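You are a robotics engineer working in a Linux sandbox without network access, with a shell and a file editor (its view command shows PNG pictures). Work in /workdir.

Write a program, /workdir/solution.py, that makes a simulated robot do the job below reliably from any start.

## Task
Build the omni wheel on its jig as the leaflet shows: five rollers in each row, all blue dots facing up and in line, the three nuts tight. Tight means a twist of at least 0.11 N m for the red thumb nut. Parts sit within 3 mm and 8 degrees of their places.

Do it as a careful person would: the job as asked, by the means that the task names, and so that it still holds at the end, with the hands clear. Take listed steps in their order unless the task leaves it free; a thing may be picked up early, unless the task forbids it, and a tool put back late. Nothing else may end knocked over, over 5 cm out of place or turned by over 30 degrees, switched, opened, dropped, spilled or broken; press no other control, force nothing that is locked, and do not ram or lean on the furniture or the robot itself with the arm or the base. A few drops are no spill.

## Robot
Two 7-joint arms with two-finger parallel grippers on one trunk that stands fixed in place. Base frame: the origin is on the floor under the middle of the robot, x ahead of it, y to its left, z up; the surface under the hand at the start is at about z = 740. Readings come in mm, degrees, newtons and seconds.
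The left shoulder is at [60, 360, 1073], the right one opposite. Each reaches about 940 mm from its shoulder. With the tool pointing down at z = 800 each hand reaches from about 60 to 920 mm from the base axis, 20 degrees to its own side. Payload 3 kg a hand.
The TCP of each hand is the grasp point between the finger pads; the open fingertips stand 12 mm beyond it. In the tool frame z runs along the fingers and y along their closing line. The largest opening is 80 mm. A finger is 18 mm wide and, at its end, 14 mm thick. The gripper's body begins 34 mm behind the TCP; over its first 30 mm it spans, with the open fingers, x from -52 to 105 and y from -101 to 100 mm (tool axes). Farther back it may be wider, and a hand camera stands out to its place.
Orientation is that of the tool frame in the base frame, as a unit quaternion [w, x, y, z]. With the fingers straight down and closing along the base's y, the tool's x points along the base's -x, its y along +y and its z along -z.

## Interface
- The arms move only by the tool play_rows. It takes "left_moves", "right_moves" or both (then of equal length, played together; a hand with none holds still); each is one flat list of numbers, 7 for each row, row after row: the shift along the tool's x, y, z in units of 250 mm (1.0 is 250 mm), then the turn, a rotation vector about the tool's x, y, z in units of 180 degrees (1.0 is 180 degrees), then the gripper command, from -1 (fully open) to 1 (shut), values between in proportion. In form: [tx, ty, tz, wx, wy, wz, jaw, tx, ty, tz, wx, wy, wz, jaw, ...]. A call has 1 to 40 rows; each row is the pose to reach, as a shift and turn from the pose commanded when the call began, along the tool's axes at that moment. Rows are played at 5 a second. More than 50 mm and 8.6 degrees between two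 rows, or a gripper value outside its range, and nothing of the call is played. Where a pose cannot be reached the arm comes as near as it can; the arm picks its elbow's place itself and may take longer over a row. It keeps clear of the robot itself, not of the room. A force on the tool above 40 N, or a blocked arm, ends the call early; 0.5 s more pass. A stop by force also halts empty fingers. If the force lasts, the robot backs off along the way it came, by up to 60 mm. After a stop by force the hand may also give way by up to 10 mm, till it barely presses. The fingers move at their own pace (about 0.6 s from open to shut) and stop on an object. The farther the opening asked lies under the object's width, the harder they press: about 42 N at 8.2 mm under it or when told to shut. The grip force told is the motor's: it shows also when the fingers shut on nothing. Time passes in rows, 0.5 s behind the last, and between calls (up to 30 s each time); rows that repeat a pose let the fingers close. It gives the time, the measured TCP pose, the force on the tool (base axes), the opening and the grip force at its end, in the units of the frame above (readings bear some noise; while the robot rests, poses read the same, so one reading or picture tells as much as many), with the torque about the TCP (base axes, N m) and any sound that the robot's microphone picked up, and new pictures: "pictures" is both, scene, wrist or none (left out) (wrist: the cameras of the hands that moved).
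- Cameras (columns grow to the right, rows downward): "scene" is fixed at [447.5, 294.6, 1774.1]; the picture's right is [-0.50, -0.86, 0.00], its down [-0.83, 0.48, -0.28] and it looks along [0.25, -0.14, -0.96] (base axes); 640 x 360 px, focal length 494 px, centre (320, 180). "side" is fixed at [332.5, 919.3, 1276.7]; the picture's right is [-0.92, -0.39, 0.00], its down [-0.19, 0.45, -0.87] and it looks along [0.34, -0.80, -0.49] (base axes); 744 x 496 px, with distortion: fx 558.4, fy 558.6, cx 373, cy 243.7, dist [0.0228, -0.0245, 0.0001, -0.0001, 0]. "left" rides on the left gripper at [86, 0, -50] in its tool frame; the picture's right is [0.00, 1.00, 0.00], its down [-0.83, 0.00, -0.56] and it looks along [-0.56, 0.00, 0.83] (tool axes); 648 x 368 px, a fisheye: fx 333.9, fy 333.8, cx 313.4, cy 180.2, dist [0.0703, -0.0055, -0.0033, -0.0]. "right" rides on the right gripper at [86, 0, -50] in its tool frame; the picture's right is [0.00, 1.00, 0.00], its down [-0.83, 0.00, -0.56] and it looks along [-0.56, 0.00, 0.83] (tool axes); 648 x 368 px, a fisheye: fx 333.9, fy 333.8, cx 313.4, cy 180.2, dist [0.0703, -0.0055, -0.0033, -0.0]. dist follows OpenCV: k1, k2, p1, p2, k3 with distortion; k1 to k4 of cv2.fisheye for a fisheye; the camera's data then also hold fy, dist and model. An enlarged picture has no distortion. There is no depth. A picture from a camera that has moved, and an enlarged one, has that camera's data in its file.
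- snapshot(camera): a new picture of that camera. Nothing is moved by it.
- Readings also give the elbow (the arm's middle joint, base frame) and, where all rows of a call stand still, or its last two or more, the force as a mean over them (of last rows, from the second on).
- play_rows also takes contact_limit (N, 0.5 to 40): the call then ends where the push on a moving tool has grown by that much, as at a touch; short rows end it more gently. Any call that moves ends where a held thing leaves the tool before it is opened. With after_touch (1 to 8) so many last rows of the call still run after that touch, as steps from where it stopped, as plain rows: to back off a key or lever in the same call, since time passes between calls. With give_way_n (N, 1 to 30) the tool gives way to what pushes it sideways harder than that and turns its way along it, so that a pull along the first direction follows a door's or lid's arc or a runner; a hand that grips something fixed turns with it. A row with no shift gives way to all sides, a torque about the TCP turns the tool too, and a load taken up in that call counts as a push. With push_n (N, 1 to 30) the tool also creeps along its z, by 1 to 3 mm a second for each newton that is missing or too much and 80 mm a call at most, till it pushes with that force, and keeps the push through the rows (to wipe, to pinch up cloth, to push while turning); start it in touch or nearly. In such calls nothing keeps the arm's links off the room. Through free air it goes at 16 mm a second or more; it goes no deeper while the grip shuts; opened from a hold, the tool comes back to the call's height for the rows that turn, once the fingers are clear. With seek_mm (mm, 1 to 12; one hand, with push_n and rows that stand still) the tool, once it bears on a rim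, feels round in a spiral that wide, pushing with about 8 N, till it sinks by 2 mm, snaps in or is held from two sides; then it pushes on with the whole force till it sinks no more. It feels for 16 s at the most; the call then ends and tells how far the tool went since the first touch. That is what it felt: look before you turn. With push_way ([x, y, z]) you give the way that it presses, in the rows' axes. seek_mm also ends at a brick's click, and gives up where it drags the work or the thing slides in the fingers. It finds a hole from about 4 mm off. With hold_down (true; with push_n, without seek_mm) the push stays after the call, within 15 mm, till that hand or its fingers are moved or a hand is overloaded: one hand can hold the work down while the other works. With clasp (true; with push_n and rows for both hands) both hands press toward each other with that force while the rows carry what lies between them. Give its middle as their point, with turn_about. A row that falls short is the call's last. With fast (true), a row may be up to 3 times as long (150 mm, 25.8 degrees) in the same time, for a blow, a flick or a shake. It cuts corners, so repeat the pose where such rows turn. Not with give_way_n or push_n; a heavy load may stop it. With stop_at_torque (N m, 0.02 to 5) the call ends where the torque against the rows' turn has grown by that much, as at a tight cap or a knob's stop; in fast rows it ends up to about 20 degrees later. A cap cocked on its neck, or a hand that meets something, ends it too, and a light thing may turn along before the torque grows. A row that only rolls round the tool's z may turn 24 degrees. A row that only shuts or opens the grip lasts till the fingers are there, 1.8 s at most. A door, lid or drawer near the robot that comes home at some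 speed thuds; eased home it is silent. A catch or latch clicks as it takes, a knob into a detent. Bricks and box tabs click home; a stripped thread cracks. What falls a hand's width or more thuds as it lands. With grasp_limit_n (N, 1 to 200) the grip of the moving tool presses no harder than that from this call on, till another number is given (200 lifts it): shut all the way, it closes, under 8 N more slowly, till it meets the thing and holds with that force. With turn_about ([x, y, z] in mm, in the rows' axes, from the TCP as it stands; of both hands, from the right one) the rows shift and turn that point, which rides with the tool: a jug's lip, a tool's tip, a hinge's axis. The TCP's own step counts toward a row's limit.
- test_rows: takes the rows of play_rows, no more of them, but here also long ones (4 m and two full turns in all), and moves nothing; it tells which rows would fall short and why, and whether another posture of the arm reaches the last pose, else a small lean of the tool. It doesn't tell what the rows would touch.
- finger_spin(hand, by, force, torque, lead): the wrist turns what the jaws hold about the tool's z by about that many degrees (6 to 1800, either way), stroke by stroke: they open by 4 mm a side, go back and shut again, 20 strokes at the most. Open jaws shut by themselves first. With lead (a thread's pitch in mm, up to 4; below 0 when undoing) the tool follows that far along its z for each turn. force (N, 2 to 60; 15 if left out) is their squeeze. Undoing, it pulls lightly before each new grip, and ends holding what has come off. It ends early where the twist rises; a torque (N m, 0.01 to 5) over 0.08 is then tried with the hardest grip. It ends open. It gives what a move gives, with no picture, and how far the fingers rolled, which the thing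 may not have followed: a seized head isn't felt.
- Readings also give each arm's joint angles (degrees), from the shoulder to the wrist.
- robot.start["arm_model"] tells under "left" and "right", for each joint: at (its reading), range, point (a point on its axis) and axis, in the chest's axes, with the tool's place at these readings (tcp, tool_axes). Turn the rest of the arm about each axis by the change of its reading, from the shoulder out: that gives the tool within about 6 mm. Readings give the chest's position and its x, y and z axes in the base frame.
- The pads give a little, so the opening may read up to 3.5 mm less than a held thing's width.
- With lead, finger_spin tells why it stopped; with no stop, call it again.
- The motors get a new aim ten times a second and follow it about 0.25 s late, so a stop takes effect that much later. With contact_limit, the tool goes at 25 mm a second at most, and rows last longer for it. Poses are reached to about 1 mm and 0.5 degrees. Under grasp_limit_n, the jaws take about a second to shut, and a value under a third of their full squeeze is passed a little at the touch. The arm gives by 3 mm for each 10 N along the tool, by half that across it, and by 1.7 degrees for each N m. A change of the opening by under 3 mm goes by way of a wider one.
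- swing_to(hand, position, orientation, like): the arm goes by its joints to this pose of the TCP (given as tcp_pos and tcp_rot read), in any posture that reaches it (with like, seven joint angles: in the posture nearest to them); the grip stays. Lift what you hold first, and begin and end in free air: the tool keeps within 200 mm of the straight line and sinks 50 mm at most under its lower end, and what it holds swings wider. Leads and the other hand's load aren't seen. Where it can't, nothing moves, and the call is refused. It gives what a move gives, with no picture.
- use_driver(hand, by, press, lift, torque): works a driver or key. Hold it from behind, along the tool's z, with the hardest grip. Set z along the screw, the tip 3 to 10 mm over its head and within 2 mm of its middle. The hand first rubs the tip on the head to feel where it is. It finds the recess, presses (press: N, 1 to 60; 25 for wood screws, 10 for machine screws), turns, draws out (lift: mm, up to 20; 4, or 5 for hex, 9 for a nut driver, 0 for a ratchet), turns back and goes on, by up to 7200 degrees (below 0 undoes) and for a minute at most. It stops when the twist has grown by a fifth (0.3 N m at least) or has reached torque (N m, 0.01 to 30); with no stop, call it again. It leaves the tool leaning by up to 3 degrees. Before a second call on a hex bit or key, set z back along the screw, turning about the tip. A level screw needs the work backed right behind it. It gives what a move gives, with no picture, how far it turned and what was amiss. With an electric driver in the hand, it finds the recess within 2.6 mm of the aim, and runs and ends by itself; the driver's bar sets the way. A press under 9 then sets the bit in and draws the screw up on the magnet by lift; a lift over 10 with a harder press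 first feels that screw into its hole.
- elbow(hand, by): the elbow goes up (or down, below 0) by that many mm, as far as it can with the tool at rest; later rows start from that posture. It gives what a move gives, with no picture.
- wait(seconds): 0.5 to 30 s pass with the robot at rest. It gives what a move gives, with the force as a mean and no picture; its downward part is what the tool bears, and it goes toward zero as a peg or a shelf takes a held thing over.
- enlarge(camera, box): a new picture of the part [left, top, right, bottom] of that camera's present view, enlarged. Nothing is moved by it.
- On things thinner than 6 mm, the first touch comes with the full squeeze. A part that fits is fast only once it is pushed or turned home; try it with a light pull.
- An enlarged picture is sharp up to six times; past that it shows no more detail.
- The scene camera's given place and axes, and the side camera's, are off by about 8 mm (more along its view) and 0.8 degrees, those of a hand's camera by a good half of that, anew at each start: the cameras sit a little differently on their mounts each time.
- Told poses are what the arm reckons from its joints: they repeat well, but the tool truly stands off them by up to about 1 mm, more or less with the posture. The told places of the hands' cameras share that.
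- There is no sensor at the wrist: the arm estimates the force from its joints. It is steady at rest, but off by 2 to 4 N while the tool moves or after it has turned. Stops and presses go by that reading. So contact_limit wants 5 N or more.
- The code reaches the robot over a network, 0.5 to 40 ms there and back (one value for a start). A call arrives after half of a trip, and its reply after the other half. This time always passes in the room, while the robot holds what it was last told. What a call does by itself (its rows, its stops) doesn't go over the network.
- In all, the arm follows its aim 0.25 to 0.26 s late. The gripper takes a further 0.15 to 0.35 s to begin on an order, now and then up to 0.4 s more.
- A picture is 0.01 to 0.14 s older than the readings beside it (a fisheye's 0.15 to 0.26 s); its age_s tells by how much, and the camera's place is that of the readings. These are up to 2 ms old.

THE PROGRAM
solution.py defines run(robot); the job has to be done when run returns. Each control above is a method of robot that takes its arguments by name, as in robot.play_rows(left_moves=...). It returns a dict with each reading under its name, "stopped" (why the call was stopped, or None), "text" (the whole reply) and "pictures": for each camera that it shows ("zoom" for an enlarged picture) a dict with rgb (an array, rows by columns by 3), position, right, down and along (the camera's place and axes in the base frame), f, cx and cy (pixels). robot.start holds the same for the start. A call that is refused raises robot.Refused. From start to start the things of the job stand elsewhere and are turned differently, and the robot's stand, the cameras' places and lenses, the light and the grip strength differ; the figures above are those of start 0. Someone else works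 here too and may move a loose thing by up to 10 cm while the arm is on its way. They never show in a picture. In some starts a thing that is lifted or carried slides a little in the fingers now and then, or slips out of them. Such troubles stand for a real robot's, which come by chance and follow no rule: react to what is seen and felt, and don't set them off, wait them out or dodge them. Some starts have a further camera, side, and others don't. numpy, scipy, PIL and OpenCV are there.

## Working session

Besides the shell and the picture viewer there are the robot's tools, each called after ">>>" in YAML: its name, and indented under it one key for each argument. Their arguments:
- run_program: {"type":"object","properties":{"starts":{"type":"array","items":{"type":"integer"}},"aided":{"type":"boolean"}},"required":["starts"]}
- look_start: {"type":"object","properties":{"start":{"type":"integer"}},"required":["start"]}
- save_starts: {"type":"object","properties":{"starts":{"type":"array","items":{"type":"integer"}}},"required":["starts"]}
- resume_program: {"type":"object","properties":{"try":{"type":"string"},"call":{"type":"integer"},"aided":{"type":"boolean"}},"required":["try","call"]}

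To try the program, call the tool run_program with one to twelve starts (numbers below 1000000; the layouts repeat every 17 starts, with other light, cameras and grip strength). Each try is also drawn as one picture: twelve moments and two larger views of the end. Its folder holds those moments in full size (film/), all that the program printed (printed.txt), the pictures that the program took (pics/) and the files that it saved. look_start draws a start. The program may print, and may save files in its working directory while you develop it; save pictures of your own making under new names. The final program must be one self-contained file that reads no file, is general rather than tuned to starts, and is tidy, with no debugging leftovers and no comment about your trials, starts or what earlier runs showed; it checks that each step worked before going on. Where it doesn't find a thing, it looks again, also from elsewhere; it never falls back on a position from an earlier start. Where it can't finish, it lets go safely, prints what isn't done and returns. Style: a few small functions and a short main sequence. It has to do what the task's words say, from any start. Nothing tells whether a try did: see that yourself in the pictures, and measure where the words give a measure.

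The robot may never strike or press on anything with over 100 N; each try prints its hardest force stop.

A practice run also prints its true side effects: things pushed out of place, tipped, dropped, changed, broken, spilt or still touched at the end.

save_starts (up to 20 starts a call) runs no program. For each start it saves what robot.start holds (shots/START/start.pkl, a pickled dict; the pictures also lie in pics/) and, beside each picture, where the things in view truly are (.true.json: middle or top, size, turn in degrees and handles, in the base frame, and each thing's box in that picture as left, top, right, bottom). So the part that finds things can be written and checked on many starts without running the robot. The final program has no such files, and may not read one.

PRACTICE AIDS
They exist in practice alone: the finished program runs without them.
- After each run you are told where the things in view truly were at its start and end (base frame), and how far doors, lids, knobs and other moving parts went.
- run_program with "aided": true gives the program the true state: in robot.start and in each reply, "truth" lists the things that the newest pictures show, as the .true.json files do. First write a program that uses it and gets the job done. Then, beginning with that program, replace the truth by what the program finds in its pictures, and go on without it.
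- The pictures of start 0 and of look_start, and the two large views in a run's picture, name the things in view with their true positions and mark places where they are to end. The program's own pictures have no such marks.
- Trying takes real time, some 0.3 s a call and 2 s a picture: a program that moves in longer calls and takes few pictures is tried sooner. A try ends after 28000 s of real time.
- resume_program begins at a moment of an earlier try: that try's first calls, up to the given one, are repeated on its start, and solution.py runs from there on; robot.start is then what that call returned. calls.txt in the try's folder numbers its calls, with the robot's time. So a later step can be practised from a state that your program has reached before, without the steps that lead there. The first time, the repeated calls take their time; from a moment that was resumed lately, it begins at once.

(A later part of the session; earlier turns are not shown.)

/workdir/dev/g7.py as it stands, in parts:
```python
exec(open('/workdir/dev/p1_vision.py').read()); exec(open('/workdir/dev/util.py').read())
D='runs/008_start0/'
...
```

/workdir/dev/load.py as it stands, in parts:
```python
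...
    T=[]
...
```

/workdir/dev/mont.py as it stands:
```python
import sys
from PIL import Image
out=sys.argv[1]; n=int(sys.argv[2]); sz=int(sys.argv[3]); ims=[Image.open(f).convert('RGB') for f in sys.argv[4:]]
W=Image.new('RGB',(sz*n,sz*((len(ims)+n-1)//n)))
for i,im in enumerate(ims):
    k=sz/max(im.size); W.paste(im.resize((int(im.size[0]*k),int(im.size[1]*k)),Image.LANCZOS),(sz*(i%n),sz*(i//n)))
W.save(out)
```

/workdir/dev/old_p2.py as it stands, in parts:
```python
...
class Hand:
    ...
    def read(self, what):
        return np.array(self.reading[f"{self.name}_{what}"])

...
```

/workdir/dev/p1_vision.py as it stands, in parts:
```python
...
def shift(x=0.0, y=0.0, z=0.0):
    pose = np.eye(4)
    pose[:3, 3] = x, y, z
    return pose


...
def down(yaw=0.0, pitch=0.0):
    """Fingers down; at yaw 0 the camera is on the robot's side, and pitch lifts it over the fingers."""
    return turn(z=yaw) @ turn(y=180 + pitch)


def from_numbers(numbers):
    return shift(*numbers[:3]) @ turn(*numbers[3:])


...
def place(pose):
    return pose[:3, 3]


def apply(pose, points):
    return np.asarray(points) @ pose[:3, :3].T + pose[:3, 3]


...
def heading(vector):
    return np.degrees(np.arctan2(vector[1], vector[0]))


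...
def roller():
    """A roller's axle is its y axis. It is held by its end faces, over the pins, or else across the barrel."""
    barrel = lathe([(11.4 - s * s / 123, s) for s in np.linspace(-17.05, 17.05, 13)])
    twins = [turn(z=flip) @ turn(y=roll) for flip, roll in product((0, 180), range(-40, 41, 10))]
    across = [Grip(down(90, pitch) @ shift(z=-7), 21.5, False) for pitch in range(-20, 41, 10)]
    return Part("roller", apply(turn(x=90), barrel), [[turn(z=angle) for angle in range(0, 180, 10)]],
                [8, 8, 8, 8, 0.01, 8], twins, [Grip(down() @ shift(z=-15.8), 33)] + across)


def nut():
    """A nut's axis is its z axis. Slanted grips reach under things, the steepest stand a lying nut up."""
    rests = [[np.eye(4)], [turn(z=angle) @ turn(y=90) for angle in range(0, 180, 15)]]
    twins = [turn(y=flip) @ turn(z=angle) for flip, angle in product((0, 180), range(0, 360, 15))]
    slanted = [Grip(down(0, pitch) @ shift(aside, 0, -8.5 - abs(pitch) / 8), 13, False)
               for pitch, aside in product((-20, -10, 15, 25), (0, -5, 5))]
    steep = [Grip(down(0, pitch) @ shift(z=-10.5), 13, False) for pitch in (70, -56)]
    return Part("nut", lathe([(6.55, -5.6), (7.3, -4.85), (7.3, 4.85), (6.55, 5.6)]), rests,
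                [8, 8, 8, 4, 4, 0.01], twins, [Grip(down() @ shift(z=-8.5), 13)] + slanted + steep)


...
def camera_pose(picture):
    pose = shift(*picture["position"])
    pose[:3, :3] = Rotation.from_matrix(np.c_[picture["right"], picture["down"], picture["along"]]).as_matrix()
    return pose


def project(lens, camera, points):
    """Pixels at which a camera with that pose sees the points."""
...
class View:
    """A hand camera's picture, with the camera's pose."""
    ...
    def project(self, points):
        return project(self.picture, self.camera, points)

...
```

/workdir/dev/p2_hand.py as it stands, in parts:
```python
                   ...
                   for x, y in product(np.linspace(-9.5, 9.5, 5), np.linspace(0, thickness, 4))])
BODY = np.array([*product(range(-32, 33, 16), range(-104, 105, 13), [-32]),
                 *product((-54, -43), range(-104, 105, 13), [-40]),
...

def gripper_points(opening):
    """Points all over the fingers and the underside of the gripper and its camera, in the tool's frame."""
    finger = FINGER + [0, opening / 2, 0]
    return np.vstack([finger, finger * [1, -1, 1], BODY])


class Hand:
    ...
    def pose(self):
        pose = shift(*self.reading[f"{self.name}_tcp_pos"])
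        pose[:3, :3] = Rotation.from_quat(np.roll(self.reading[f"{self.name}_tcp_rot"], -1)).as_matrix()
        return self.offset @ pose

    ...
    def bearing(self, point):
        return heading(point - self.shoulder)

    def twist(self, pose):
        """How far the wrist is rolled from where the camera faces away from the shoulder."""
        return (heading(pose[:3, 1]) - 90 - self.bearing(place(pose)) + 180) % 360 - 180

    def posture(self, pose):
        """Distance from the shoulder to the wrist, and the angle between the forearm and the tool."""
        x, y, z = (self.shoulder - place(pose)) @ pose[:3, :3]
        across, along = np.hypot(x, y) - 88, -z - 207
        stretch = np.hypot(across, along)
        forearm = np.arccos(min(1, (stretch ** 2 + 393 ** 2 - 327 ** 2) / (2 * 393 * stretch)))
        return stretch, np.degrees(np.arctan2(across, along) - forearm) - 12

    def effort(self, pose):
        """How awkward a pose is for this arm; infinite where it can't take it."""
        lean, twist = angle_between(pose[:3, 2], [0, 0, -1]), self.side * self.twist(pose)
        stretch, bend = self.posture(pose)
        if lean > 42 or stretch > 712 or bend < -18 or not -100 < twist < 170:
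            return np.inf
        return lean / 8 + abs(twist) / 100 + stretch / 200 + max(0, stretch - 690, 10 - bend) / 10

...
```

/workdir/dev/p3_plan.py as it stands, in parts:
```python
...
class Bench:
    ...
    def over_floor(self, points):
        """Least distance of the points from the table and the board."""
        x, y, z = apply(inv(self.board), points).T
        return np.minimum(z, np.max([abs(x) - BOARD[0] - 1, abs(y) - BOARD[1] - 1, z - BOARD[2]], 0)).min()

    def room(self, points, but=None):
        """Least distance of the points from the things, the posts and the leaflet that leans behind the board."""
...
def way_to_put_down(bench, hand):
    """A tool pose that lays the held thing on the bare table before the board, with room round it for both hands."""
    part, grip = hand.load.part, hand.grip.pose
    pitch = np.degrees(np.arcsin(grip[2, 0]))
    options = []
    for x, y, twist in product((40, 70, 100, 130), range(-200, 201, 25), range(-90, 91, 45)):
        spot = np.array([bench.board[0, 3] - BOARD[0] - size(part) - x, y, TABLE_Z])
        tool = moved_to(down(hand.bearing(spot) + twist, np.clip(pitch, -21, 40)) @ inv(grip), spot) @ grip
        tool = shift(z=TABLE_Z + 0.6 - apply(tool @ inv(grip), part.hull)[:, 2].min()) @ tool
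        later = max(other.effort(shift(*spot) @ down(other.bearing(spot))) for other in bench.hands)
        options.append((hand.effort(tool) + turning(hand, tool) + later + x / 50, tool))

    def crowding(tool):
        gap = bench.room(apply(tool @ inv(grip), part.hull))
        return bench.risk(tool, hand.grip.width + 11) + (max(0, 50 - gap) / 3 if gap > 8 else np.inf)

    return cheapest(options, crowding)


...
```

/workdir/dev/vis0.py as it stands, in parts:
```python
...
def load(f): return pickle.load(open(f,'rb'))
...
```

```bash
            pose = shift(z=4) @ pose
        heights.append(pose[2, 3])
    heights = ndimage.maximum_filter1d(heights, 3)
    stops = [start] + [shift(z=z - pose[2, 3]) @ pose for pose, z in zip(poses, heights)] + [goal]
    return [pose for a, b in zip(stops, stops[1:]) for pose in between(a, b, step)] + [goal] * 2


def travel(bench, hand, goal):
    """Takes a hand to the goal, with the other one out of its way."""
    for other in bench.hands:
        if other is not hand and not close(other.aim, other.home, 20, 10):
            other.play(route(bench, other, other.home, 48))
    if not hand.play(route(bench, hand, goal, 28 if hand.load else 48)):
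        bench.failed.append(goal @ shift(z=55))
        raise Setback(f"the {hand.name} hand didn't arrive: {hand.reading['stopped'] or 'out of reach'}")
E
cat > dev/p4_task.py <<'E'


# ---------------------------------------------------------------- finding the things

def grounded(bench, view, thing):
    """The thing, slid along the line of sight onto the floor if it seems to lie about there."""
    gap = bench.over_floor(corners(thing))
    if abs(gap) > 0.012 * norm(place(thing.pose) - place(view.camera)):
        return thing
    return Thing(thing.part, moved_to(thing.pose, view.at_height(place(thing.pose), thing.pose[2, 3] - gap)))


def scan(bench, hand, floor=TABLE_Z + BOARD[2]):
    """Adds what the hand's camera shows from where it is to the loose things."""
    wide = hand.look_round()
    for shape, parts in ((SIDE, (MIDDLE, SIDE)), (ROLLER, (ROLLER,)), (NUT, (NUT,))):
        for near in candidates(wide, shape, floor) if any(map(bench.missing, parts)) else []:
            known = [thing for thing in bench.loose + bench.wheel() if (thing.part in PLATES) == (shape in PLATES)]
            seen = [wide.at_height(place(thing.pose), near[2]) for thing in known]
            if any(norm(near - point) < 0.7 * size(shape) for point in seen):
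                continue
            view = hand.look_at(near, size(shape) + 20)
            thing = recognise(view, shape, near, 12)
            if thing and thing.part in parts and all(distance(other, place(thing.pose)[None]) > 3 for other in known):
                bench.loose.append(grounded(bench, view, thing))


def lookouts(bench):
    """(point, distance, twist) for views that cover the table: its middle first, then hidden and outer places."""
    middle = [(-170, 330), (90, 330), (90, 100), (-170, 100), (-170, -100), (90, -100), (90, -330), (-170, -330)]
    outer = [(-170, -520), (90, -520), (210, -330), (-330, -330), (-330, 0), (-330, 330), (210, 330), (90, 520),
             (-170, 520)]
    views = [(x, y, 340, 0) for x, y in middle]
    views += [(60, y, 280, twist) for y, twist in product((-190, 0, 190), (-95, 95))]
    views += [(x, y, 340, 0) for x, y in outer] + [(x, y, 260, 40) for x, y in middle]
    return [(apply(bench.board, [x, y, 0]), distance, twist) for x, y, distance, twist in views]


def survey(bench, parts, first=()):
    """Looks over the table, from one place after another, till none of these parts is missing."""
    for point, distance, twist in [(point, 300, 0) for point in first] + lookouts(bench):
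        if not any(map(bench.missing, parts)):
            break
        hand = min(bench.hands, key=lambda hand: norm(point - hand.shoulder) + 0.2 * norm(point - place(hand.aim)))
        hand.opening = 80
        travel(bench, hand, hand.viewpoint(point, distance, twist or -hand.bearing(point), 20))
        scan(bench, hand)


def measure_wheel(bench, view, hidden=()):
    """Corrects the hub's pose by the top plate's outline; the hub has some play on its jig."""
    wheel = bench.wheel()
    level = max(i for i, thing in enumerate(wheel) if thing.part in PLATES)
    top = wheel[level]
    view = view.behind(apply(thing.pose, 1.08 * thing.part.hull) for thing in wheel[level + 1:] + list(hidden))
    pose = fit(view, top.part, top.pose, [2, 2, 1, 0.01, 0.01, 2])
    if likeness(view, top.part, pose) < 0.5:
        raise Setback("the wheel isn't where it was")
    bench.hub = pose @ inv(top.pose) @ bench.hub


def seat_error(bench, view, seat):
    """How the part in the view is shifted and turned from its seat; None if none is there."""
    thing = recognise(view, seat.part, place(bench.hub @ seat.pose), 8)
    if thing is None:
        return None
    errors = [to_numbers(inv(bench.hub @ seat.pose) @ thing.pose @ twin) for twin in seat.part.twins]
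    return min(errors, key=lambda error: norm(error[3:]))


def check_seat(bench, view, seat):
    error = seat_error(bench, view, seat)
    limits = [2, 2, 8, 12, 12, 180] if seat.part is NUT else [2, 2, 1.8, 5, 5, 3]
    seat.filled = error is not None and bool(np.all(np.abs(error) < limits))


def inspect(bench, hand, seats):
    """Looks at the wheel from above and notes which of these seats are filled."""
    hand.opening = 80
    travel(bench, hand, hand.viewpoint(place(bench.hub @ shift(z=seats[0].pose[2, 3])), 190, pitch=8))
    view = hand.look_at(place(bench.hub @ shift(z=seats[0].pose[2, 3])), 75)
    if seats[0].part in PLATES:
        check_seat(bench, view, seats[0])
    measure_wheel(bench, view)
    for seat in seats:
        if seat.part not in PLATES:
            check_seat(bench, hand.look_at(place(bench.hub @ seat.pose), size(seat.part) + 14), seat)


# ---------------------------------------------------------------- handling

def pick(bench, thing, seats):
    """Picks a loose thing up, after a fresh look from just over it; gives the hand."""
    seen_from = None
    for _ in range(4):
        way = way_to_pick(bench, thing, seats)
        if way is None:
            raise Setback(f"there is no room to grip the {thing.part.name}")
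        hand, grip, tool = way
        if seen_from is hand and close(hand.aim, tool @ shift(z=-55), 12, 16):
            break
        hand.opening = grip.width + 11
        travel(bench, hand, tool @ shift(z=-55))
        view = hand.look_at(place(thing.pose), size(thing.part) + 25)
        found = recognise(view, thing.part, place(thing.pose), 22)
        if found is None or found.part is not thing.part:
            bench.loose.remove(thing)
            raise Setback(f"the {thing.part.name} is no longer there")
        thing.pose, seen_from = grounded(bench, view, found).pose, hand
    else:
        raise Setback(f"the {thing.part.name} doesn't lie still")
    hand.opening = grip.width + 11
    over = tool @ shift(z=-32)
    hand.move(over)
    if hand.move(tool, 5, contact_limit=9):
        hand.settle(tool, 0.7)
    elif not close(hand.pose(), tool, 3.5, 3):
        bench.failed.append(tool)
        raise Setback(f"something is in the way at the {thing.part.name}")
    hand.set_fingers(0, grasp_limit_n=200 if thing.part in PLATES else 25)
    bench.loose.remove(thing)
    hand.grip, hand.load = grip, Thing(thing.part, inv(grip.pose))
    if not hand.holds():
        bench.failed.append(tool)
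        raise Setback(f"the fingers missed the {thing.part.name}")
    if thing.part in PLATES:
        bench.posts.append((place(thing.pose), 31, -thing.part.thickness))
    if not hand.move(over, 12) or not hand.holds():
        raise Setback(f"the {thing.part.name} didn't come up")
    return hand


def let_go(hand):
    hand.set_fingers(min(hand.grip.width + 9, 80))
    hand.load = None
    hand.move(hand.aim @ shift(z=-55), 14)


def put_down(bench, hand):
    """Lays the held thing where either hand can take it afresh."""
    way = way_to_put_down(bench, hand)
    if way is None:
        raise Setback(f"there is no room for the {hand.load.part.name}")
    tool, = way
    travel(bench, hand, shift(z=20) @ tool)
    hand.move(tool, 4, contact_limit=6)
    thing = Thing(hand.load.part, tool @ hand.load.pose)
    let_go(hand)
    view = hand.look_at(place(thing.pose), size(thing.part) + 25)
    found = recognise(view, thing.part, place(thing.pose), 22)
    if found:
        bench.loose.append(grounded(bench, view, found))


def measure_load(hand):
    """Sees how the held thing sits between the fingers."""
    part, tool = hand.load.part, hand.pose()
    view = hand.look_at(apply(tool, [20, 0, 5]), 65) if part in PLATES else hand.look_at(
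        place(tool @ hand.load.pose), size(part) + 12)
    slack = {ROLLER: [5, 5, 5, 0.05, 0.01, 0.05], NUT: [5, 5, 5, 0.05, 3, 0.01]}.get(part, part.slack)
    for z, tilt, x in product((0, 3, 6, -3), (0, -8, 8), (0, -3, 3)):
        pose = fit(view, part, tool @ shift(x, 0, z) @ turn(y=tilt) @ hand.load.pose, slack)
        if likeness(view, part, pose) > 0.78:
            hand.load.pose = inv(tool) @ pose
            return
    raise Setback(f"the {part.name} doesn't sit in the fingers as it should")


def line_up(bench, hand, seat, twin):
    """Brings the held part exactly over its seat; gives the tool pose that seats it."""
    measure_load(hand)
    held = hand.load.pose
    if seat.part is NUT and not close(held, inv(hand.grip.pose), 4, 7):
        raise Setback("the nut has slid in the fingers")
    if seat.part not in PLATES:
        view = hand.look_at(place(bench.hub @ shift(z=seat.pose[2, 3])), 72)
        measure_wheel(bench, view, [Thing(seat.part, hand.pose() @ held)])
        held = moved_to(inv(hand.grip.pose), place(held))
    goal = bench.hub @ seat.pose @ twin @ inv(held)
    over = shift(z=seat.hover - 4) @ goal
    hand.move(hand.aim @ inv(hand.pose()) @ over, 3)
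    hand.settle(over, 0.3)
    return goal


def fit_part(bench, hand, seat, twin):
    """Carries the held part to its seat and lowers it in."""
    travel(bench, hand, shift(z=seat.hover) @ bench.hub @ seat.pose @ twin @ hand.grip.pose)
    for _ in range(3):
        goal = line_up(bench, hand, seat, twin)
        hand.move(shift(z=goal[2, 3] + seat.drop - hand.pose()[2, 3]) @ hand.aim,
                  1.2 if seat.part is NUT else 2.5, contact_limit=9 if seat.part in PLATES else 6)
        if not hand.holds():
            raise Setback(f"the {seat.part.name} slipped out of the fingers")
        if hand.pose()[2, 3] - goal[2, 3] < (6.3 if seat.part is NUT else seat.drop + 2):
            return goal
        hand.move(shift(z=seat.hover) @ goal, 8)
    raise Setback(f"the {seat.part.name} doesn't go in")


def screw_down(bench, hand, seat):
    raise SystemExit


def fill_a_seat(bench, seats):
    """Fetches the nearest part for these seats and fits it, or else lays it where it can be taken better."""
    part = seats[0].part
    things = sorted((thing for thing in bench.loose if thing.part is part), key=lambda t: apart(t.pose, bench.hub))
    thing = next((thing for thing in things if way_to_pick(bench, thing, seats)), None)
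    if thing is None:
        bench.loose = []
        raise Setback(f"no {part.name} is within reach")
    hand = pick(bench, thing, seats)
    way = cheapest(ways_to_fit(bench, hand, hand.grip, seats),
                   lambda seat, twin: turning(hand, bench.hub @ seat.pose @ twin @ hand.grip.pose))
    if way is None:
        put_down(bench, hand)
        return
    seat, twin = way
    fit_part(bench, hand, seat, twin)
    if part is NUT:
        screw_down(bench, hand, seat)
    let_go(hand)
    check_seat(bench, hand.look_at(place(bench.hub @ seat.pose), size(part) + 14), seat)
    if not seat.filled:
        raise Setback(f"the {part.name} doesn't sit right")


def active(bench):
    return max(bench.hands, key=lambda hand: apart(hand.aim, hand.home))


def recover(bench, seats):
    """After a setback: frees the hand, then sees what is on the wheel and where the rest lies."""
    hand = active(bench)
    here = np.r_[hand.aim[:2, 3], TABLE_Z]
    if hand.holds():
        put_down(bench, hand)
    elif hand.load:
        let_go(hand)
    if norm(here[:2] - bench.hub[:2, 3]) < 130:
        inspect(bench, hand, seats)
        scan(bench, hand, bench.hub[2, 3] + seats[0].pose[2, 3])
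    survey(bench, (ROLLER, MIDDLE, SIDE, NUT), [here])


def do_step(bench, seats):
    """Fills the seats of one step and checks them all, with new tries after setbacks."""
    troubled = False
    for _ in range(10 + 4 * len(seats)):
        try:
            if troubled:
                recover(bench, seats)
            troubled = False
            crowding = [thing for thing in bench.loose if thing.part is NUT and apart(thing.pose, bench.hub) < 122
                        and len(bench.wheel()) == 1 and way_to_pick(bench, thing, [])]
            if crowding:
                put_down(bench, pick(bench, crowding[0], []))
            elif not all(seat.filled for seat in seats):
                fill_a_seat(bench, [seat for seat in seats if not seat.filled])
            else:
                inspect(bench, active(bench), seats)
                if all(seat.filled for seat in seats):
                    return
                raise Setback(f"a {seats[0].part.name} has left its seat")
        except Setback as setback:
            print(f"Trying again: {setback}.")
            troubled = True
    raise Setback("too many tries have failed")


def get_ready(hands, seats):
    """Finds the hub, and makes both arms and their cameras agree on where it is."""
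    for hand in hands:
        hand.opening = 80
        hand.move(hand.home, 45)
    first, rough = find_hub(hands)
    second, = (hand for hand in hands if hand is not first)
    sightings = {first: calibrate(first, rough)}
    first.move(first.home, 45)
    sightings[second] = calibrate(second, sightings[first])
    hub = moved_to(sightings[first], np.r_[sightings[first][:2, 3], TABLE_Z + BOARD[2] + JIG])
    for hand, sighting in sightings.items():
        hand.offset = shift(*place(hub) - place(sighting))
        hand.aim = hand.offset @ hand.aim
    return Bench(hands, hub, seats)


def run(robot):
    hands, steps = [Hand(robot, "right"), Hand(robot, "left")], wheel_steps()
    try:
        bench = get_ready(hands, sum(steps.values(), []))
        survey(bench, (ROLLER, MIDDLE, SIDE, NUT))
        for name in list(steps):
            do_step(bench, steps[name])
            del steps[name]
        print("The wheel is built.")
    except Setback as setback:
        print(f"Stopped: {setback}. Not done: {', '.join(steps)}.")
    for hand in hands:
        hand.move(shift(z=hand.home[2, 3] - hand.aim[2, 3]) @ hand.aim)
        hand.move(hand.home, 45)
E
cat > dev/dbg.py <<'E'


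# ================= development hooks
import pickle as _pk, time as _tm, functools as _ft
np.set_printoptions(suppress=True,linewidth=200,precision=2)
_S=dict(t=0,n=0,r0=_tm.time())
def _log(*a): print(f"[{_S['t']:.0f}|{_tm.time()-_S['r0']:.0f}]",*a,flush=True)
def _extra(r): return [l for l in r['text'].split('\n') if l.strip() and not l.startswith(('left_','right_','chest','t:','left joints','right joints','stops so far'))]
def _wrap(name,after=None,before=None,owner=None):
    f=getattr(owner,name) if owner else globals()[name]
    @_ft.wraps(f)
    def g(*a,**k):
        if before: before(*a,**k)
        r=f(*a,**k)
        if after: after(r,*a,**k)
        return r
    if owner: setattr(owner,name,g)
    else: globals()[name]=g
def _P(p): return np.r_[place(p),heading(p[:3,1])-90,angle_between(p[:3,2],[0,0,1])].round(1)
def _aplay(r,h,poses,**k):
    _S['t']=h.reading['t']; e=_extra(h.reading)
    if not r or e: _log('  play',h.name,r,'miss',to_numbers(inv(poses[-1])@h.pose()),'F',h.reading[h.name+'_force'],'w',h.width(),[x[:130] for x in e])
_wrap('play',_aplay,owner=Hand)
def _aview(v,h,pic):
    _S['n']+=1; pic['id']=_S['n']
    cv2.imwrite(f"v{_S['n']:03d}.png",pic['rgb'][:,:,::-1])
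    _pk.dump(dict(pic={k:x for k,x in pic.items() if k!='rgb'},camera=v.camera,tool=h.pose(),w=h.width(),hand=h.name),open(f"v{_S['n']:03d}.pkl",'wb'))
_wrap('view',_aview,owner=Hand)
def _note(view,**k):
    with open('notes.pkl','ab') as f: _pk.dump(dict(id=view.picture['id'],**k),f)
def _arec(r,view,part,near,radius):
    _note(view,kind='rec',part=part.name,near=near,radius=radius,found=r and (r.part.name,r.pose))
    _log('   rec v%d'%view.picture['id'],part.name,near.round(0),'->',*((r.part.name,_P(r.pose),round(likeness(view,r.part,r.pose),2)) if r else [None]))
_wrap('recognise',_arec)
_wrap('calibrate',lambda r,h,hub:_log('CAL',h.name,to_numbers(h.mount),_P(r)))
def _asurvey(r,b,*a,**k): _log('SURVEY missing',[b.missing(p) for p in (ROLLER,MIDDLE,SIDE,NUT)],'n',len(b.loose))
_wrap('survey',_asurvey)
def _apick(h,b,t,s): _log('PICKED',t.part.name,h.name,'grip',t.part.grips.index(h.grip),'w',h.width(),_P(h.aim),'J',h.reading[h.name+'_joint angles'])
_wrap('pick',_apick,lambda b,t,s:_log('PICK',t.part.name,_P(t.pose)))
_wrap('put_down',lambda r,b,h:_log('PUT',_P(h.aim)))
_wrap('measure_load',lambda r,h:_log('  load v%d'%_S['n'],to_numbers(h.grip.pose@h.load.pose)))
_wrap('measure_wheel',lambda r,b,v,*a:_log('  wheel v%d'%v.picture['id'],to_numbers(b.hub)[[0,1,2,5]]))
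_wrap('line_up',lambda g,b,h,s,t:_log('  lined',to_numbers(inv(g)@h.pose())))
_wrap('fit_part',lambda g,b,h,s,t:_log('FITTED',s.part.name,b.seats.index(s),h.name,'twist',round(h.twist(h.aim)),to_numbers(inv(g)@h.pose()),'F',h.reading[h.name+'_force']))
_wrap('seat_error',lambda e,b,v,s:_log('  SEAT',b.seats.index(s),e))
def _state(b,name):
    _pk.dump(dict(hub=b.hub,board=b.board,posts=b.posts,filled=[s.filled for s in b.seats],loose=[(t.part.name,t.pose) for t in b.loose],t=_S['t'],
      hands={h.name:dict(offset=h.offset,mount=h.mount,eye=h.eye,aim=h.aim,opening=h.opening,shoulder=h.shoulder,lens={k:(x if k!='rgb' else np.zeros((368,648,0))) for k,x in h.lens.items()},load=h.load and (h.load.part.name,h.load.pose,h.load.part.grips.index(h.grip))) for h in b.hands}),open(name+'.state','wb'))
_wrap('do_step',None,lambda b,s:(_state(b,'step%d'%b.seats.index(s[0])),_log('STEP',s[0].part.name)))
E
cat > dev/stop_nuts.py <<'E'
_ws=wheel_steps
_ds=do_step
def do_step(b,s):
    if s[0].part is NUT: raise Setback('stop before the nuts')
    return _ds(b,s)
E
cat > dev/mk.sh <<'E'
#!/bin/sh
cd /workdir/dev; cat p1_vision.py p2_hand.py p3_plan.py p4_task.py "$@" > ../solution.py; python3 -m py_compile ../solution.py; wc -l ../solution.py
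E
chmod +x dev/mk.sh; dev/mk.sh dbg.py stop_nuts.py
cat > dev/load.py <<'E'
for _f in ('p1_vision','p2_hand','p3_plan','p4_task'): exec(compile(open(f'/workdir/dev/{_f}.py').read(),_f,'exec'))
import pickle,json,glob,sys,time,types
np.set_printoptions(suppress=True,linewidth=200,precision=2)
PART={p.name:p for p in (HUB,MIDDLE,SIDE,ROLLER,NUT)}
def truth(s):
    T={}
    for f in glob.glob(f'/workdir/shots/{s%17}/pics/*.true.json'):
        for t in json.load(open(f))['things']: T[(t['name'],tuple(t['centre']))]=t
    return list(T.values())
def lv(run,i):
    d=pickle.load(open(f'/workdir/runs/{run}/v{i:03d}.pkl','rb')); p=dict(d['pic'],rgb=cv2.imread(f'/workdir/runs/{run}/v{i:03d}.png')[:,:,::-1])
    v=View(p,d['camera']).behind(apply(d['tool'],h) for h in finger_hulls(d['w'])); v.tool=d['tool']; v.w=d['w']; return v
def notes(run):
    out=[]
    with open(f'/workdir/runs/{run}/notes.pkl','rb') as f:
        while True:
            try: out.append(pickle.load(f))
            except EOFError: return out
def draw(v,items,k=1):
    im=cv2.resize(np.ascontiguousarray(v.picture['rgb'][:,:,::-1]),None,fx=k,fy=k,interpolation=cv2.INTER_CUBIC)
    for part,pose in items:
        P=apply(pose,outline(v,part,pose))[:,0]
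        for u,s in zip(v.project(P),v.sees(P)):
            if np.all(np.abs(u)<5000): cv2.circle(im,tuple(int(x) for x in np.round(((u+.5)*k-.5)*16)),18,(0,255,0) if s else (255,0,255),-1,cv2.LINE_AA,4)
    return im
def sheet(ims,name='/tmp/a.png',cols=4,size=400):
    T=[]
    for im in ims:
        k=size/max(im.shape[:2]); im=cv2.resize(im,None,fx=k,fy=k,interpolation=cv2.INTER_AREA); t=np.zeros((size,size,3),np.uint8); t[:im.shape[0],:im.shape[1]]=im[:size,:size]; T.append(t)
    cols=min(cols,len(T)); T+=[T[0]*0]*(-len(T)%cols)
    cv2.imwrite(name,np.vstack([np.hstack(T[i:i+cols]) for i in range(0,len(T),cols)]))
def P5(p): return np.r_[place(p),heading(p[:3,1])-90,angle_between(p[:3,2],[0,0,1])].round(1)
E
cat > dev/show.py <<'E'
exec(open('/workdir/dev/load.py').read())
run=sys.argv[1]; N=notes(run); ims=[]
for i in map(int,sys.argv[3:]):
    im=draw(lv(run,i),[(PART[n['found'][0]],n['found'][1]) for n in N if n['id']==i and n.get('found')]); cv2.putText(im,str(i),(5,30),0,1,(0,255,255),2); ims.append(im)
sheet(ims,size=int(sys.argv[2]),cols=max(1,1600//int(sys.argv[2])))
E
cat > dev/t_plan.py <<'E'
exec(open('/workdir/dev/load.py').read())
# dry run of the planner on the true layouts
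for s in map(int,sys.argv[1:]) if sys.argv[1:] else range(17):
    t0=time.time()
    robot=types.SimpleNamespace(start=pickle.load(open(f'/workdir/shots/{s}/start.pkl','rb')))
    hands=[Hand(robot,'right'),Hand(robot,'left')]; steps=wheel_steps(); T=truth(s)
    for h in hands: h.aim=h.home
    c=[t for t in T if 'hub' in t['name']][0]['centre']
    b=Bench(hands,shift(c[0]+1,c[1],778.6),sum(steps.values(),[]))
    for t in T:
        c=t['centre']
        if 'roller' in t['name']: b.loose.append(Thing(ROLLER,shift(*c)@turn(z=t['yaw']-90)))
        if 'nut' in t['name']: b.loose.append(Thing(NUT,shift(*c)@(shift(z=.6) if t['tilt']==0 else shift(z=.3)@turn(z=t['yaw'])@turn(y=90))))
        if 'middle' in t['name']: b.loose.append(Thing(MIDDLE,shift(*c[:2],785.5)))
        if 'side' in t['name']: b.loose.append(Thing(SIDE,shift(c[0]-1,c[1],771)))
    out=[]; rows=0
    def take(th,seats):
        global rows
        hand,grip,tool=way_to_pick(b,th,seats); r=b.risk(tool,grip.width+11,th); lean=angle_between(tool[:3,2],[0,0,-1])
        rows+=len(route(b,hand,tool@shift(z=-55),48))
        b.loose.remove(th); hand.grip=grip; hand.load=Thing(th.part,inv(grip.pose)); hand.aim=tool@shift(z=-32)
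        if th.part in PLATES: b.posts.append((place(th.pose),31,-th.part.thickness))
        tag=hand.name[0].upper()+th.part.name[0]+(f'g{th.part.grips.index(grip)}' if not grip.true else '')+(f'/{lean:.0f}' if lean>1 else '')+(f'!{r:.0f}' if r>3 else '')
        way=cheapest(ways_to_fit(b,hand,grip,seats),lambda seat,twin:turning(hand,b.hub@seat.pose@twin@grip.pose))
        if way is None:
            g,=way_to_put_down(b,hand); p=g@inv(grip.pose); tag+=f'({th.pose[0,3]:.0f},{th.pose[1,3]:.0f})>({p[0,3]:.0f},{p[1,3]:.0f})'
            if th.part is NUT: p=shift(*p[:2,3],745.6)
            b.loose.append(Thing(th.part,p)); g=shift(z=40)@g
        else: g=shift(z=way[0].hover)@b.hub@way[0].pose@way[1]@grip.pose
        R=route(b,hand,g,28); rows+=len(R)
        if max(hand.posture(p)[0] for p in R)>714: tag+='[far]'
        if min(hand.side*hand.twist(p) for p in R)<-112: tag+='[twist]'
        if way: way[0].filled=True
        hand.aim=g; hand.load=None; out.append(tag)
    for th in [t for t in b.loose if t.part is NUT and apart(t.pose,b.hub)<122]:
        if way_to_pick(b,th,[]): take(th,[])
        else: out.append('NOWAY-nut')
    for name,seats in steps.items():
        for _ in range(12):
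            op=[x for x in seats if not x.filled]
            if not op: break
            ths=sorted((t for t in b.loose if t.part is op[0].part),key=lambda t:apart(t.pose,b.hub))
            th=next((t for t in ths if way_to_pick(b,t,op)),None)
            if th is None: out.append('STUCK'+str([P5(t.pose) for t in ths])); break
            take(th,op)
    print(s,' '.join(out),'rows',rows,'%.0fs'%(time.time()-t0))
E
python3 dev/t_plan.py
```

```text
1157 ../solution.py
0 Ln(700,38)>(456,175) Ln(703,230)>(366,0) Lrg3(785,110)>(386,125) Lr Lr Rr Lr Rr Lm Lr Lr Lr Lr Lr Rs Ln Ln STUCK[array([493. , 344. , 747.3, -92. ,  90. ])] rows 545 2s
1 Ln(644,114)>(456,-75) Lr Lr Rr Rr Lr Lm Lr/20 Lr Lr Rr STUCK[array([792.,  71., 759., -81.,   0.])] Rs Rn Ln STUCK[array([828. ,  -2. , 753.6,   0. ,   0. ])] rows 410 2s
2 Ln(749,90)>(426,25) Rn(750,-27)>(426,-150) Lrg1/20!20(824,19)>(416,175) Lr Lr Rr Lr Lr Lm Rr Lr Lr Rr Rr Rs Ln Ln Rn rows 585 2s
3 Rng4/10(804,-57)>(506,-175) Lng6/10(652,62)>(446,25) Lr/10 Lr Lr Lr Lr Lm Lr Lr Lr Lr STUCK[array([ 844.,   20.,  759., -239.,    0.])] Rs Ln Rn Rn rows 515 2s
4 Rn(717,-168)>(456,-200) Rr Rr Rr Lr Lr Lm Lr Rr Lr Lr STUCK[array([ 839., -151.,  759., -209.,    0.])] Rs Rn Rn STUCK[array([ 792. , -109. ,  753.6,    0. ,    0. ])] rows 388 2s
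5 Lr/10 Rr Rr Rr/10!19 Rr Lm Lr Lr Lr Rr Lr Rs Rn Ln Ln rows 448 1s
6 Rn(594,6)>(456,25) Ln(580,102)>(426,100) Lr Lr Lrg3(566,56)>(386,0) Lrg3/10(801,73)>(386,175) Lr Lr Lr Lm Lr Rr Lr Rr Lr Rs Rn Ln Ln rows 517 2s
7 Ln(631,135)>(456,0) Rr Lr Rr/10 Rr Lr Lm Lr Rr Rr Lr Rr Rs Ln Ln Rn rows 430 1s
8 Ln(759,139)>(456,0) Lr/10 Lr Lr Lr/20 Rr Lm Lr Lr Rr Lr STUCK[array([ 796.,   45.,  759., -203.,    0.])] Rs Ln Ln Ln rows 465 2s
9 Rrg4/10!9(784,-217)>(416,0) Rr Rr Rr Rr/30 Lr Rm Rr Rr Rr Rr Lr Rs Rn!3 Rn Rn rows 531 2s
10 Rr Rr Rr Rr Rr Lm Rr Rr Rr Lr Rr Rs Ln Rn Ln rows 476 1s
11 NOWAY-nut Lrg3(614,139)>(446,25) Rr Rr Lr Rr Lr Lm Rr Rr Lr Lr STUCK[array([ 814.,  -32.,  759., -114.,    0.])] Rs Ln!4 Ln STUCK[array([700. ,  85. , 753.6,   0. ,   0. ])] rows 401 4s
12 Rr Rr Rr Lr Lr Lm Rr Lr Rr Rr Lr Rs Rn Rn Rn rows 462 1s
13 Rr Rr Lr Lr Rr Lm Rr Rr Rr Rr STUCK[array([817.,  -9., 759., -75.,   0.])] Rs Ln Rn Rng9/15(495,-365)>(456,0) Rn rows 444 2s
14 Rn(617,-24)>(456,0) Lrg3(763,172)>(446,75) Lr Lr Lr Lr Rr Lm Lr Rr Lr Rr STUCK[array([835.,  79., 759.,  19.,   0.])] Rs Rng4/10(786,-23)>(456,75) Ln Ln Rn rows 491 2s
15 Rr Rr Rr Rr Rr Lm Rr Lr Rr Rr Lr Rs Lng6/10(821,51)>(456,-75) Rn Ln Rn rows 493 2s
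16 Rr Lr Rr Rr Rr Lm Lr Lr Rr Lr Lr Rs Rn Rng2/20(812,-71)>(456,125) Ln Rn rows 478 2s
```

```bash
cd /workdir && ls runs/002_start0/*.png runs/003_start0/*.png | xargs -n1 basename | tr '\n' ' '; cat dev/e2.py | head -30
```

```text
film.png hub0.png hub1.png hub2.png leaf.png leaf2.png leaf_full.png mid0.png mid1.png mid2.png nut.png nut2.png nut2_full.png roller.png side0.png side1.png side2.png film.png finger0.png finger1.png finger2.png hand0.png hand1.png hub0.png hub1.png hub2.png hub3.png hub4.png mid0.png mid1.png mid2.png mid3.png mid4.png nut.png nut2.png own0z.png own40.png own40z.png roller.png side0.png side1.png side2.png side3.png side4.png def run(robot):
    R=Arm(robot,'right'); L=Arm(robot,'left')
    R.go([450,-330,1000],down())
    for i,(yaw,pitch) in enumerate(((0,34.3),(0,0),(-60,-10),(40,-10),(-20,-30))):
        view(L,[674,130,785],230,yaw,pitch); L.show()
        zoomat(L,[674,130,785],105,f'hub{i}')
    for i,(yaw,pitch) in enumerate(((0,25),(0,0),(-60,-10),(40,-10),(0,-30))):
        view(L,[747,320,780],230,yaw,pitch); L.show()
        zoomat(L,[747,320,780],105,f'mid{i}')
    view(L,[613,458,759],180,0,34.3); L.show()
    zoomat(L,[613,458,759],54,'roller')
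    view(L,[703,230,753],180,0,0); L.show()
    zoomat(L,[703,230,753],30,'nut')
    view(L,[493,344,747],180,0,10); L.show()
    zoomat(L,[493,344,747],30,'nut2')
    L.go([450,330,1000],down())
    for i,(yaw,pitch) in enumerate(((0,15),(0,0),(60,-10),(-40,-10),(0,-30))):
        view(R,[748,-60,770],230,yaw,pitch); R.show()
        zoomat(R,[748,-60,770],105,f'side{i}')
    R.go([500,-60,950],down(),w=40,hold=4); R.show()
    r=robot.snapshot(camera='right'); save('own40',r['pictures']['right'])
    zoom(robot,'right',[200,200,430,368],'own40z',dict(pos=R.pos,rot=R.rot,w=R.width))
    for i,yaw in enumerate((0,90)):
        R.go([500,-60,950],down(yaw),hold=1); R.show()
        view(L,[500,-60,965],300,-90,-55.7); L.show()
        zoomat(L,[500,-60,965],54,f'finger{i}')
        zoomat(L,[500,-60,965],175,f'hand{i}')
    R.go([500,-60,950],down(90),w=0,hold=5); R.show()
    zoomat(L,[500,-60,965],54,f'finger2')
    zoom(robot,'right',[250,250,376,368],'own0z',dict(pos=R.pos,rot=R.rot,w=R.width))
```

```bash
cd /workdir && cat > /tmp/h.py <<'E'
exec(open('/workdir/dev/load.py').read())
ims=[]
for i,yaw in enumerate((0,90)):
    d=pickle.load(open(f'runs/003_start0/hand{i}.pkl','rb')); v=View(d,shift(-1.3,.85,0)@camera_pose(d)@from_numbers([-1.9,-2,7.9,.6,.1,-.1]))
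    im=np.ascontiguousarray(d['rgb'][:,:,::-1]); T=shift(500,-60,950)@down(yaw)
    for u in v.project(apply(T,gripper_points(40))): cv2.circle(im,tuple(np.round(u).astype(int).tolist()),1,(0,255,0),-1)
    ims.append(im[::-1,::-1])
sheet(ims,size=800)
E
python3 /tmp/h.py
```

```text
(no output)
```

View /tmp/a.png

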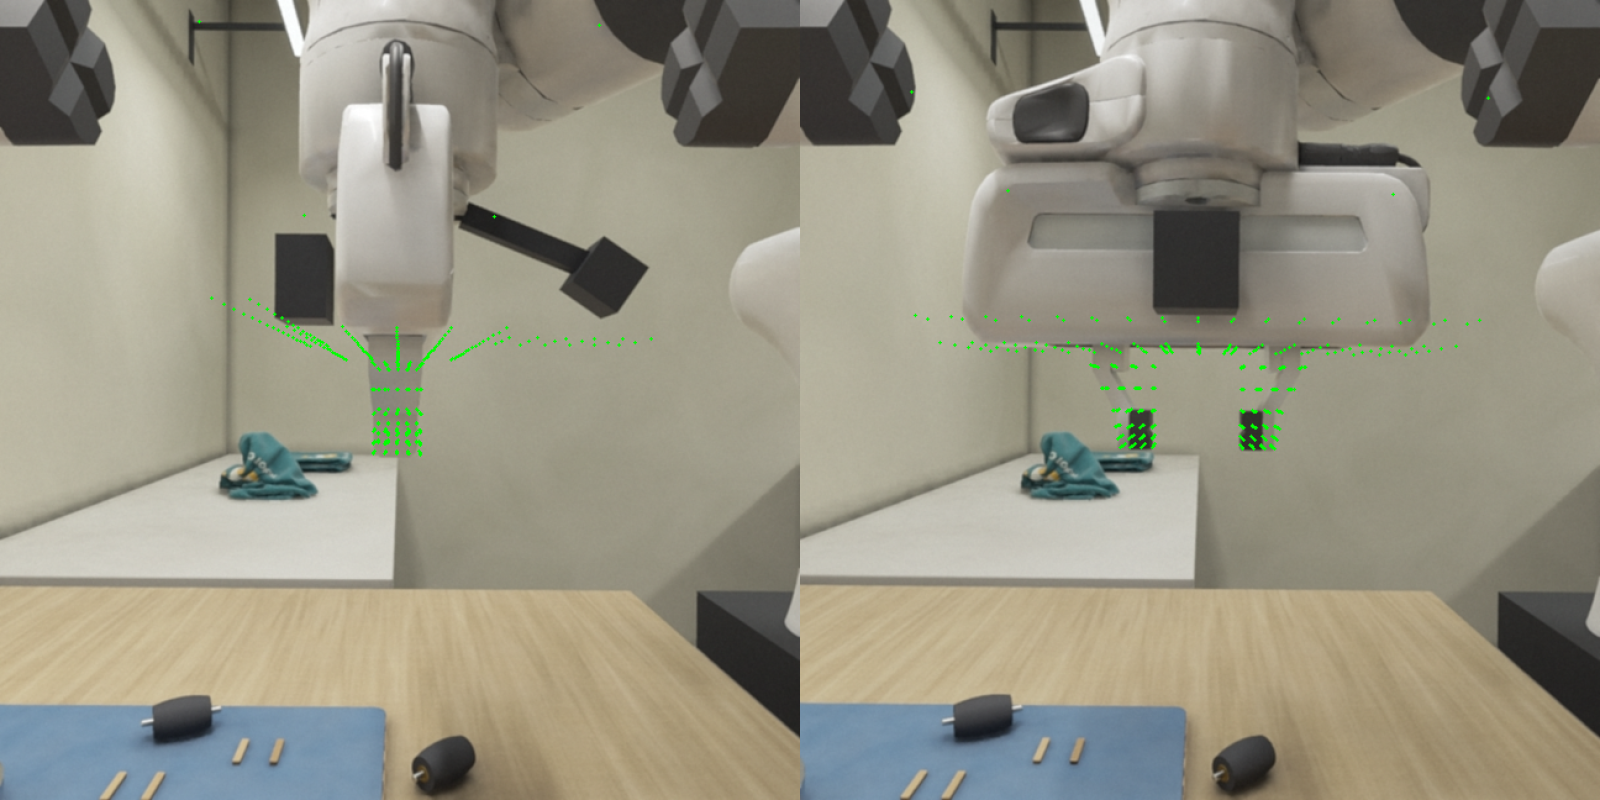

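```bash
cd /workdir && python3 - <<'E'
import re
s=open('dev/p2_hand.py').read()
a=s.index('BODY = np.array'); b=s.index('def gripper_points')
s=s[:a]+'''BODY = np.array([*product(range(-22, 23, 11), range(-104, 105, 8), [-33]),
                 *product((-30, 30), (-104, 104), [-105]),
                 *((x, y, z) for y in (-18, -6, 6, 18) for x, z in (
                     (-55, -85), (-55, -43), (-44, -43), (-33, -43), (50, -72), (65, -58), (86, -45), (108, -66)))])


'''+s[b:]
s=s.replace('''        return (heading(pose[:3, 1]) - 90 - self.bearing(place(pose)) + 180) % 360 - 180
''','''        lowest = 45 * self.side - 180
        return (heading(pose[:3, 1]) - 90 - self.bearing(place(pose)) - lowest) % 360 + lowest
''').replace("not -100 < twist < 170","not -100 < twist < 190")
open('dev/p2_hand.py','w').write(s)
s=open('dev/p1_vision.py').read()
s=s.replace("for pitch in range(-20, 41, 10)]","for pitch in range(-30, 41, 10)]").replace("product((-20, -10, 15, 25), (0, -5, 5))","product((-30, -20, -10, 10, 20, 30, 40), (0, -5, 5))").replace("for pitch in (70, -56)]","for pitch in (70, -60)]").replace("-8.5 - abs(pitch) / 8","-8.5 - abs(pitch) / 10")
open('dev/p1_vision.py','w').write(s)
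s=open('dev/p3_plan.py').read()
s=s.replace("np.clip(pitch, -21, 40)","np.clip(pitch, -30, 40)")
open('dev/p3_plan.py','w').write(s)
E
python3 dev/t_plan.py
```

```text
0 Ln(700,38)>(456,175) Ln(703,230)>(366,0) Lr/10 Lr Lr Rr Lr Lm Lr Lr Lr Lr Lr Rs Ln Ln STUCK[array([493. , 344. , 747.3, -92. ,  90. ])] rows 496 2s
1 Ln(644,114)>(456,-75) Lr/20!12 Lr Lr Lr/10 Rr Lm Rr Lr Lr Lr Rr Rs Rng4/20(828,-2)>(456,75) Ln Rn Ln rows 521 2s
2 Ln(749,90)>(426,25) Rn(750,-27)>(426,-150) Lrg6/20(824,19)>(416,175) Lr Lr Rr Lr Lr Lm Rr Lr Lr Rr Rr Rs Ln Ln Rn rows 606 2s
3 Rng9/10(804,-57)>(506,-175) Ln(652,62)>(476,200) Lr/10 Rrg1/30!17(844,20)>(436,-200) Lr Lr Lr Rr Lm Lr Lr Lr Lr Lr Rs Rn Ln Rn rows 579 3s
4 Rn(717,-168)>(456,-200) Rr Rr Rr Rr/20 Lr Lm Rr Lr Rr Lr Lr Rs Rn Rn Rn rows 497 2s
5 Lr/20 Rr Rr Rr/10!19 Rr Lm Lr Lr Lr Rr Lr Rs Rn Ln Ln rows 447 2s
6 Rn(594,6)>(456,25) Ln(580,102)>(426,100) Lr Lr Rr/40 Lr/20!6 Lr Lm Lr Lr Lr Rr Lr Rs Rn Ln Ln rows 476 2s
7 Ln(631,135)>(456,0) Rr Lr Rr/10 Rr Lr Lm Lr Rr Rr Lr Rr Rs Ln Ln Rn rows 429 2s
8 Ln(759,139)>(456,0) Lr/10 Lr/10 Lr Lr Lr/20 Lm Lr Lr Lr Rr Lr Rs Rn Ln Ln rows 499 2s
9 Rr/40!4 Rr Rr Rr Rr/30 Rm Rr Rr Rr Rr Lr Rs Rn Rn Rn rows 436 2s
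10 Rr Rr Rr Rr Rr Lm Rr Rr Rr Lr Rr Rs Ln Rn Ln rows 473 2s
11 NOWAY-nut Lr/20!19 Rr Lrg7/30(814,-32)>(416,0) Lr Lr Lr Lm Lr Rr Rr Lr Lr Rs Ln Ln STUCK[array([700. ,  85. , 753.6,   0. ,   0. ])] rows 465 5s
12 Rr Rr Rr Lr Lr Lm Rr Lr Rr Rr Lr Rs Rn Rn Rn rows 462 1s
13 Rr Rr Lr Lr Rr Lm Rr Rr Rr Rr STUCK[array([817.,  -9., 759., -75.,   0.])] Rs Ln Rn Rng12/10(495,-365)>(456,0) Rn rows 443 2s
14 Rn(617,-24)>(456,0) Lrg4(763,172)>(446,75) Lr Lr/20 Lr Rr Lr Lm Lr Lr Rr Lr Rr Rs Rng9/10(786,-23)>(456,75) Ln Ln Rn rows 522 2s
15 Rr Rr Rr Rr Rr Lm Rr Lr Rr Rr Lr Rs Lng4/20(821,51)>(456,-125) Rn Ln Rn rows 492 2s
16 Rr Lr Rr Rr Rr Lm Lr Lr Rr Lr Lr Rs Rn Rng9/10(812,-71)>(456,75) Rn Rn rows 468 2s
```

```bash
cd /workdir && cat > dev/t_why.py <<'E'
src=open('/workdir/dev/t_plan.py').read().split('    out=[]; rows=0')[0]
X,Y=map(float,sys.argv[2:4]) if 'sys' in dir() else (0,0)
E
cat > dev/t_why.py <<'E'
import sys
X,Y=map(float,sys.argv[2:4]); sys.argv=sys.argv[:2]
exec(open('/workdir/dev/t_plan.py').read().split('    out=[]; rows=0')[0])
th=min(b.loose,key=lambda t:norm(t.pose[:2,3]-[X,Y])); L=[]
for hand,grip,twin in product(hands,th.part.grips,th.part.twins):
    tool=th.pose@twin@grip.pose
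    if tool[2,2]>-.7: continue
    st,bend=hand.posture(tool)
    if st>716 or not -100<hand.side*hand.twist(tool)<190: continue
    loc=gripper_points(grip.width+11); P=apply(tool,loc); g=b.room(P,th); f=b.over_floor(P)
    L.append((min(g,f),hand,grip,tool,st,bend,g,f,loc,P))
for m,hand,grip,tool,st,bend,g,f,loc,P in sorted(L,key=lambda l:-l[0])[:8]:
    i=np.argmin([b.room(p[None],th) for p in P]); j=np.argmin([b.over_floor(p[None]) for p in P])
    print(hand.name,th.part.grips.index(grip),P5(tool),'tw %.0f st %.0f bend %.0f/%.0f gap %.1f floor %.1f'%(hand.twist(tool),st,bend,hand.posture(tool@shift(z=-55))[1],g,f),loc[i],loc[j])
E
python3 dev/t_why.py 0 493 344; echo; python3 dev/t_why.py 11 700 85; echo; python3 dev/t_why.py 13 817 -9; python3 dev/mont.py /tmp/a.png 2 700 runs/002_start0/nut2_full.png runs/003_start0/nut2.png runs/006_start11/sv_left1.png runs/006_start11/sv_left2.png
```

```text
right 22 [490.3 340.5 756.8  88.  155.2] tw 30 st 676 bend 21/19 gap 79.7 floor -3.9 [  30. -104. -105.] [ 9.5 26.  12. ]
left 22 [490.3 340.5 756.8  88.  155.2] tw 91 st 332 bend -8/-1 gap 79.7 floor -3.9 [  30. -104. -105.] [ 9.5 26.  12. ]
left 22 [490.6 347.7 756.8 -92.  155.2] tw -90 st 332 bend -8/-1 gap 66.9 floor -3.9 [-22. 104. -33.] [  9.5 -26.   12. ]
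right 23 [490.5 338.8 756.1 -92.  146.8] tw -150 st 663 bend 7/4 gap 123.6 floor -5.3 [ -30.  104. -105.] [ -9.5 -26.   12. ]
left 23 [490.5 338.8 756.1 -92.  146.8] tw -89 st 344 bend -0/7 gap 123.6 floor -5.3 [ -30.  104. -105.] [ -9.5 -26.   12. ]
left 23 [490.8 349.3 756.1  88.  146.8] tw 89 st 344 bend -0/7 gap 67.5 floor -5.3 [  22. -104.  -33.] [-9.5 26.  12. ]
right 22 [492.9 340.4 757.2  88.  160. ] tw 30 st 694 bend 35/34 gap 70.5 floor -5.4 [  30. -104. -105.] [  9.5  -16.67  12.  ]
left 22 [492.9 340.4 757.2  88.  160. ] tw 91 st 370 bend 14/22 gap 70.5 floor -5.4 [  30. -104. -105.] [  9.5  -16.67  12.  ]

left 11 [701.7  91.3 762.1  75.  170. ] tw 98 st 613 bend 39/43 gap 0.2 floor 0.6 [ 9.5 29.  -4. ] [-9.5 12.  12. ]
left 19 [702.1  92.8 763.2  75.  140. ] tw 98 st 620 bend 42/46 gap 0.7 floor -0.1 [ 9.5 27.   8. ] [-9.5 12.  12. ]
left 19 [704.   92.  763.2  60.  140. ] tw 83 st 654 bend 58/64 gap -0.6 floor -0.1 [  9.5 -12.    3. ] [-9.5 12.  12. ]
left 14 [704.1  92.2 761.8  60.  160. ] tw 83 st 632 bend 47/52 gap 0.8 floor -0.8 [  9.5 -12.   -4. ] [-9.5 12.  12. ]
left 14 [702.1  93.  761.8  75.  160. ] tw 98 st 613 bend 38/43 gap 1.5 floor -0.8 [ 9.5  23.33 -4.  ] [-9.5 12.  12. ]
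left 11 [703.3  90.7 762.1  60.  170. ] tw 83 st 624 bend 43/48 gap -1.1 floor 0.6 [  9.5  -17.67  -4.  ] [-9.5 12.  12. ]
left 13 [700.9  88.5 763.5  75.  160. ] tw 98 st 613 bend 38/43 gap -1.5 floor 0.9 [ 9.5 29.  -4. ] [-9.5 12.  12. ]
left 16 [702.9  90.  763.6  60.  150. ] tw 83 st 641 bend 52/57 gap -1.8 floor 0.4 [  9.5  -17.33   3.  ] [-9.5 12.  12. ]

right 6 [ 814.7   -9.6  765.6 -165.   160. ] tw -190 st 694 bend 33/31 gap 3.6 floor 3.1 [ -22. -104.  -33.] [-9.5  16.25 12.  ]
right 2 [814.7  -9.6 765.6  15.  160. ] tw -10 st 694 bend 33/31 gap -0.1 floor 3.1 [ 86. -18. -45.] [ 9.5  16.25 12.  ]
left 2 [814.7  -9.6 765.6  15.  160. ] tw 41 st 716 bend 48/44 gap -0.1 floor 3.1 [ 86. -18. -45.] [ 9.5  16.25 12.  ]
right 2 [815.  -10.7 765.5  15.  157.7] tw -10 st 691 bend 30/27 gap -1.5 floor -2.1 [ 86.  -6. -45.] [  9.5  -30.25  12.  ]
right 6 [ 815.   -10.7  765.5 -165.   157.7] tw -190 st 691 bend 30/27 gap 16.7 floor -2.1 [-22. -72. -33.] [-9.5  30.25 12.  ]
right 7 [ 813.6   -9.9  765.1 -165.   150. ] tw -190 st 675 bend 15/13 gap -2.9 floor 1.9 [-22. -96. -33.] [-9.5  16.25 12.  ]
right 1 [813.9 -10.9 765.   15.  148.5] tw -10 st 672 bend 13/9 gap -3.1 floor -3.2 [108.  -6. -66.] [  9.5  -30.25  12.  ]
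right 7 [ 813.9  -10.9  765.  -165.   148.5] tw -190 st 672 bend 13/9 gap 10.7 floor -3.2 [-22. -80. -33.] [-9.5  30.25 12.  ]
```

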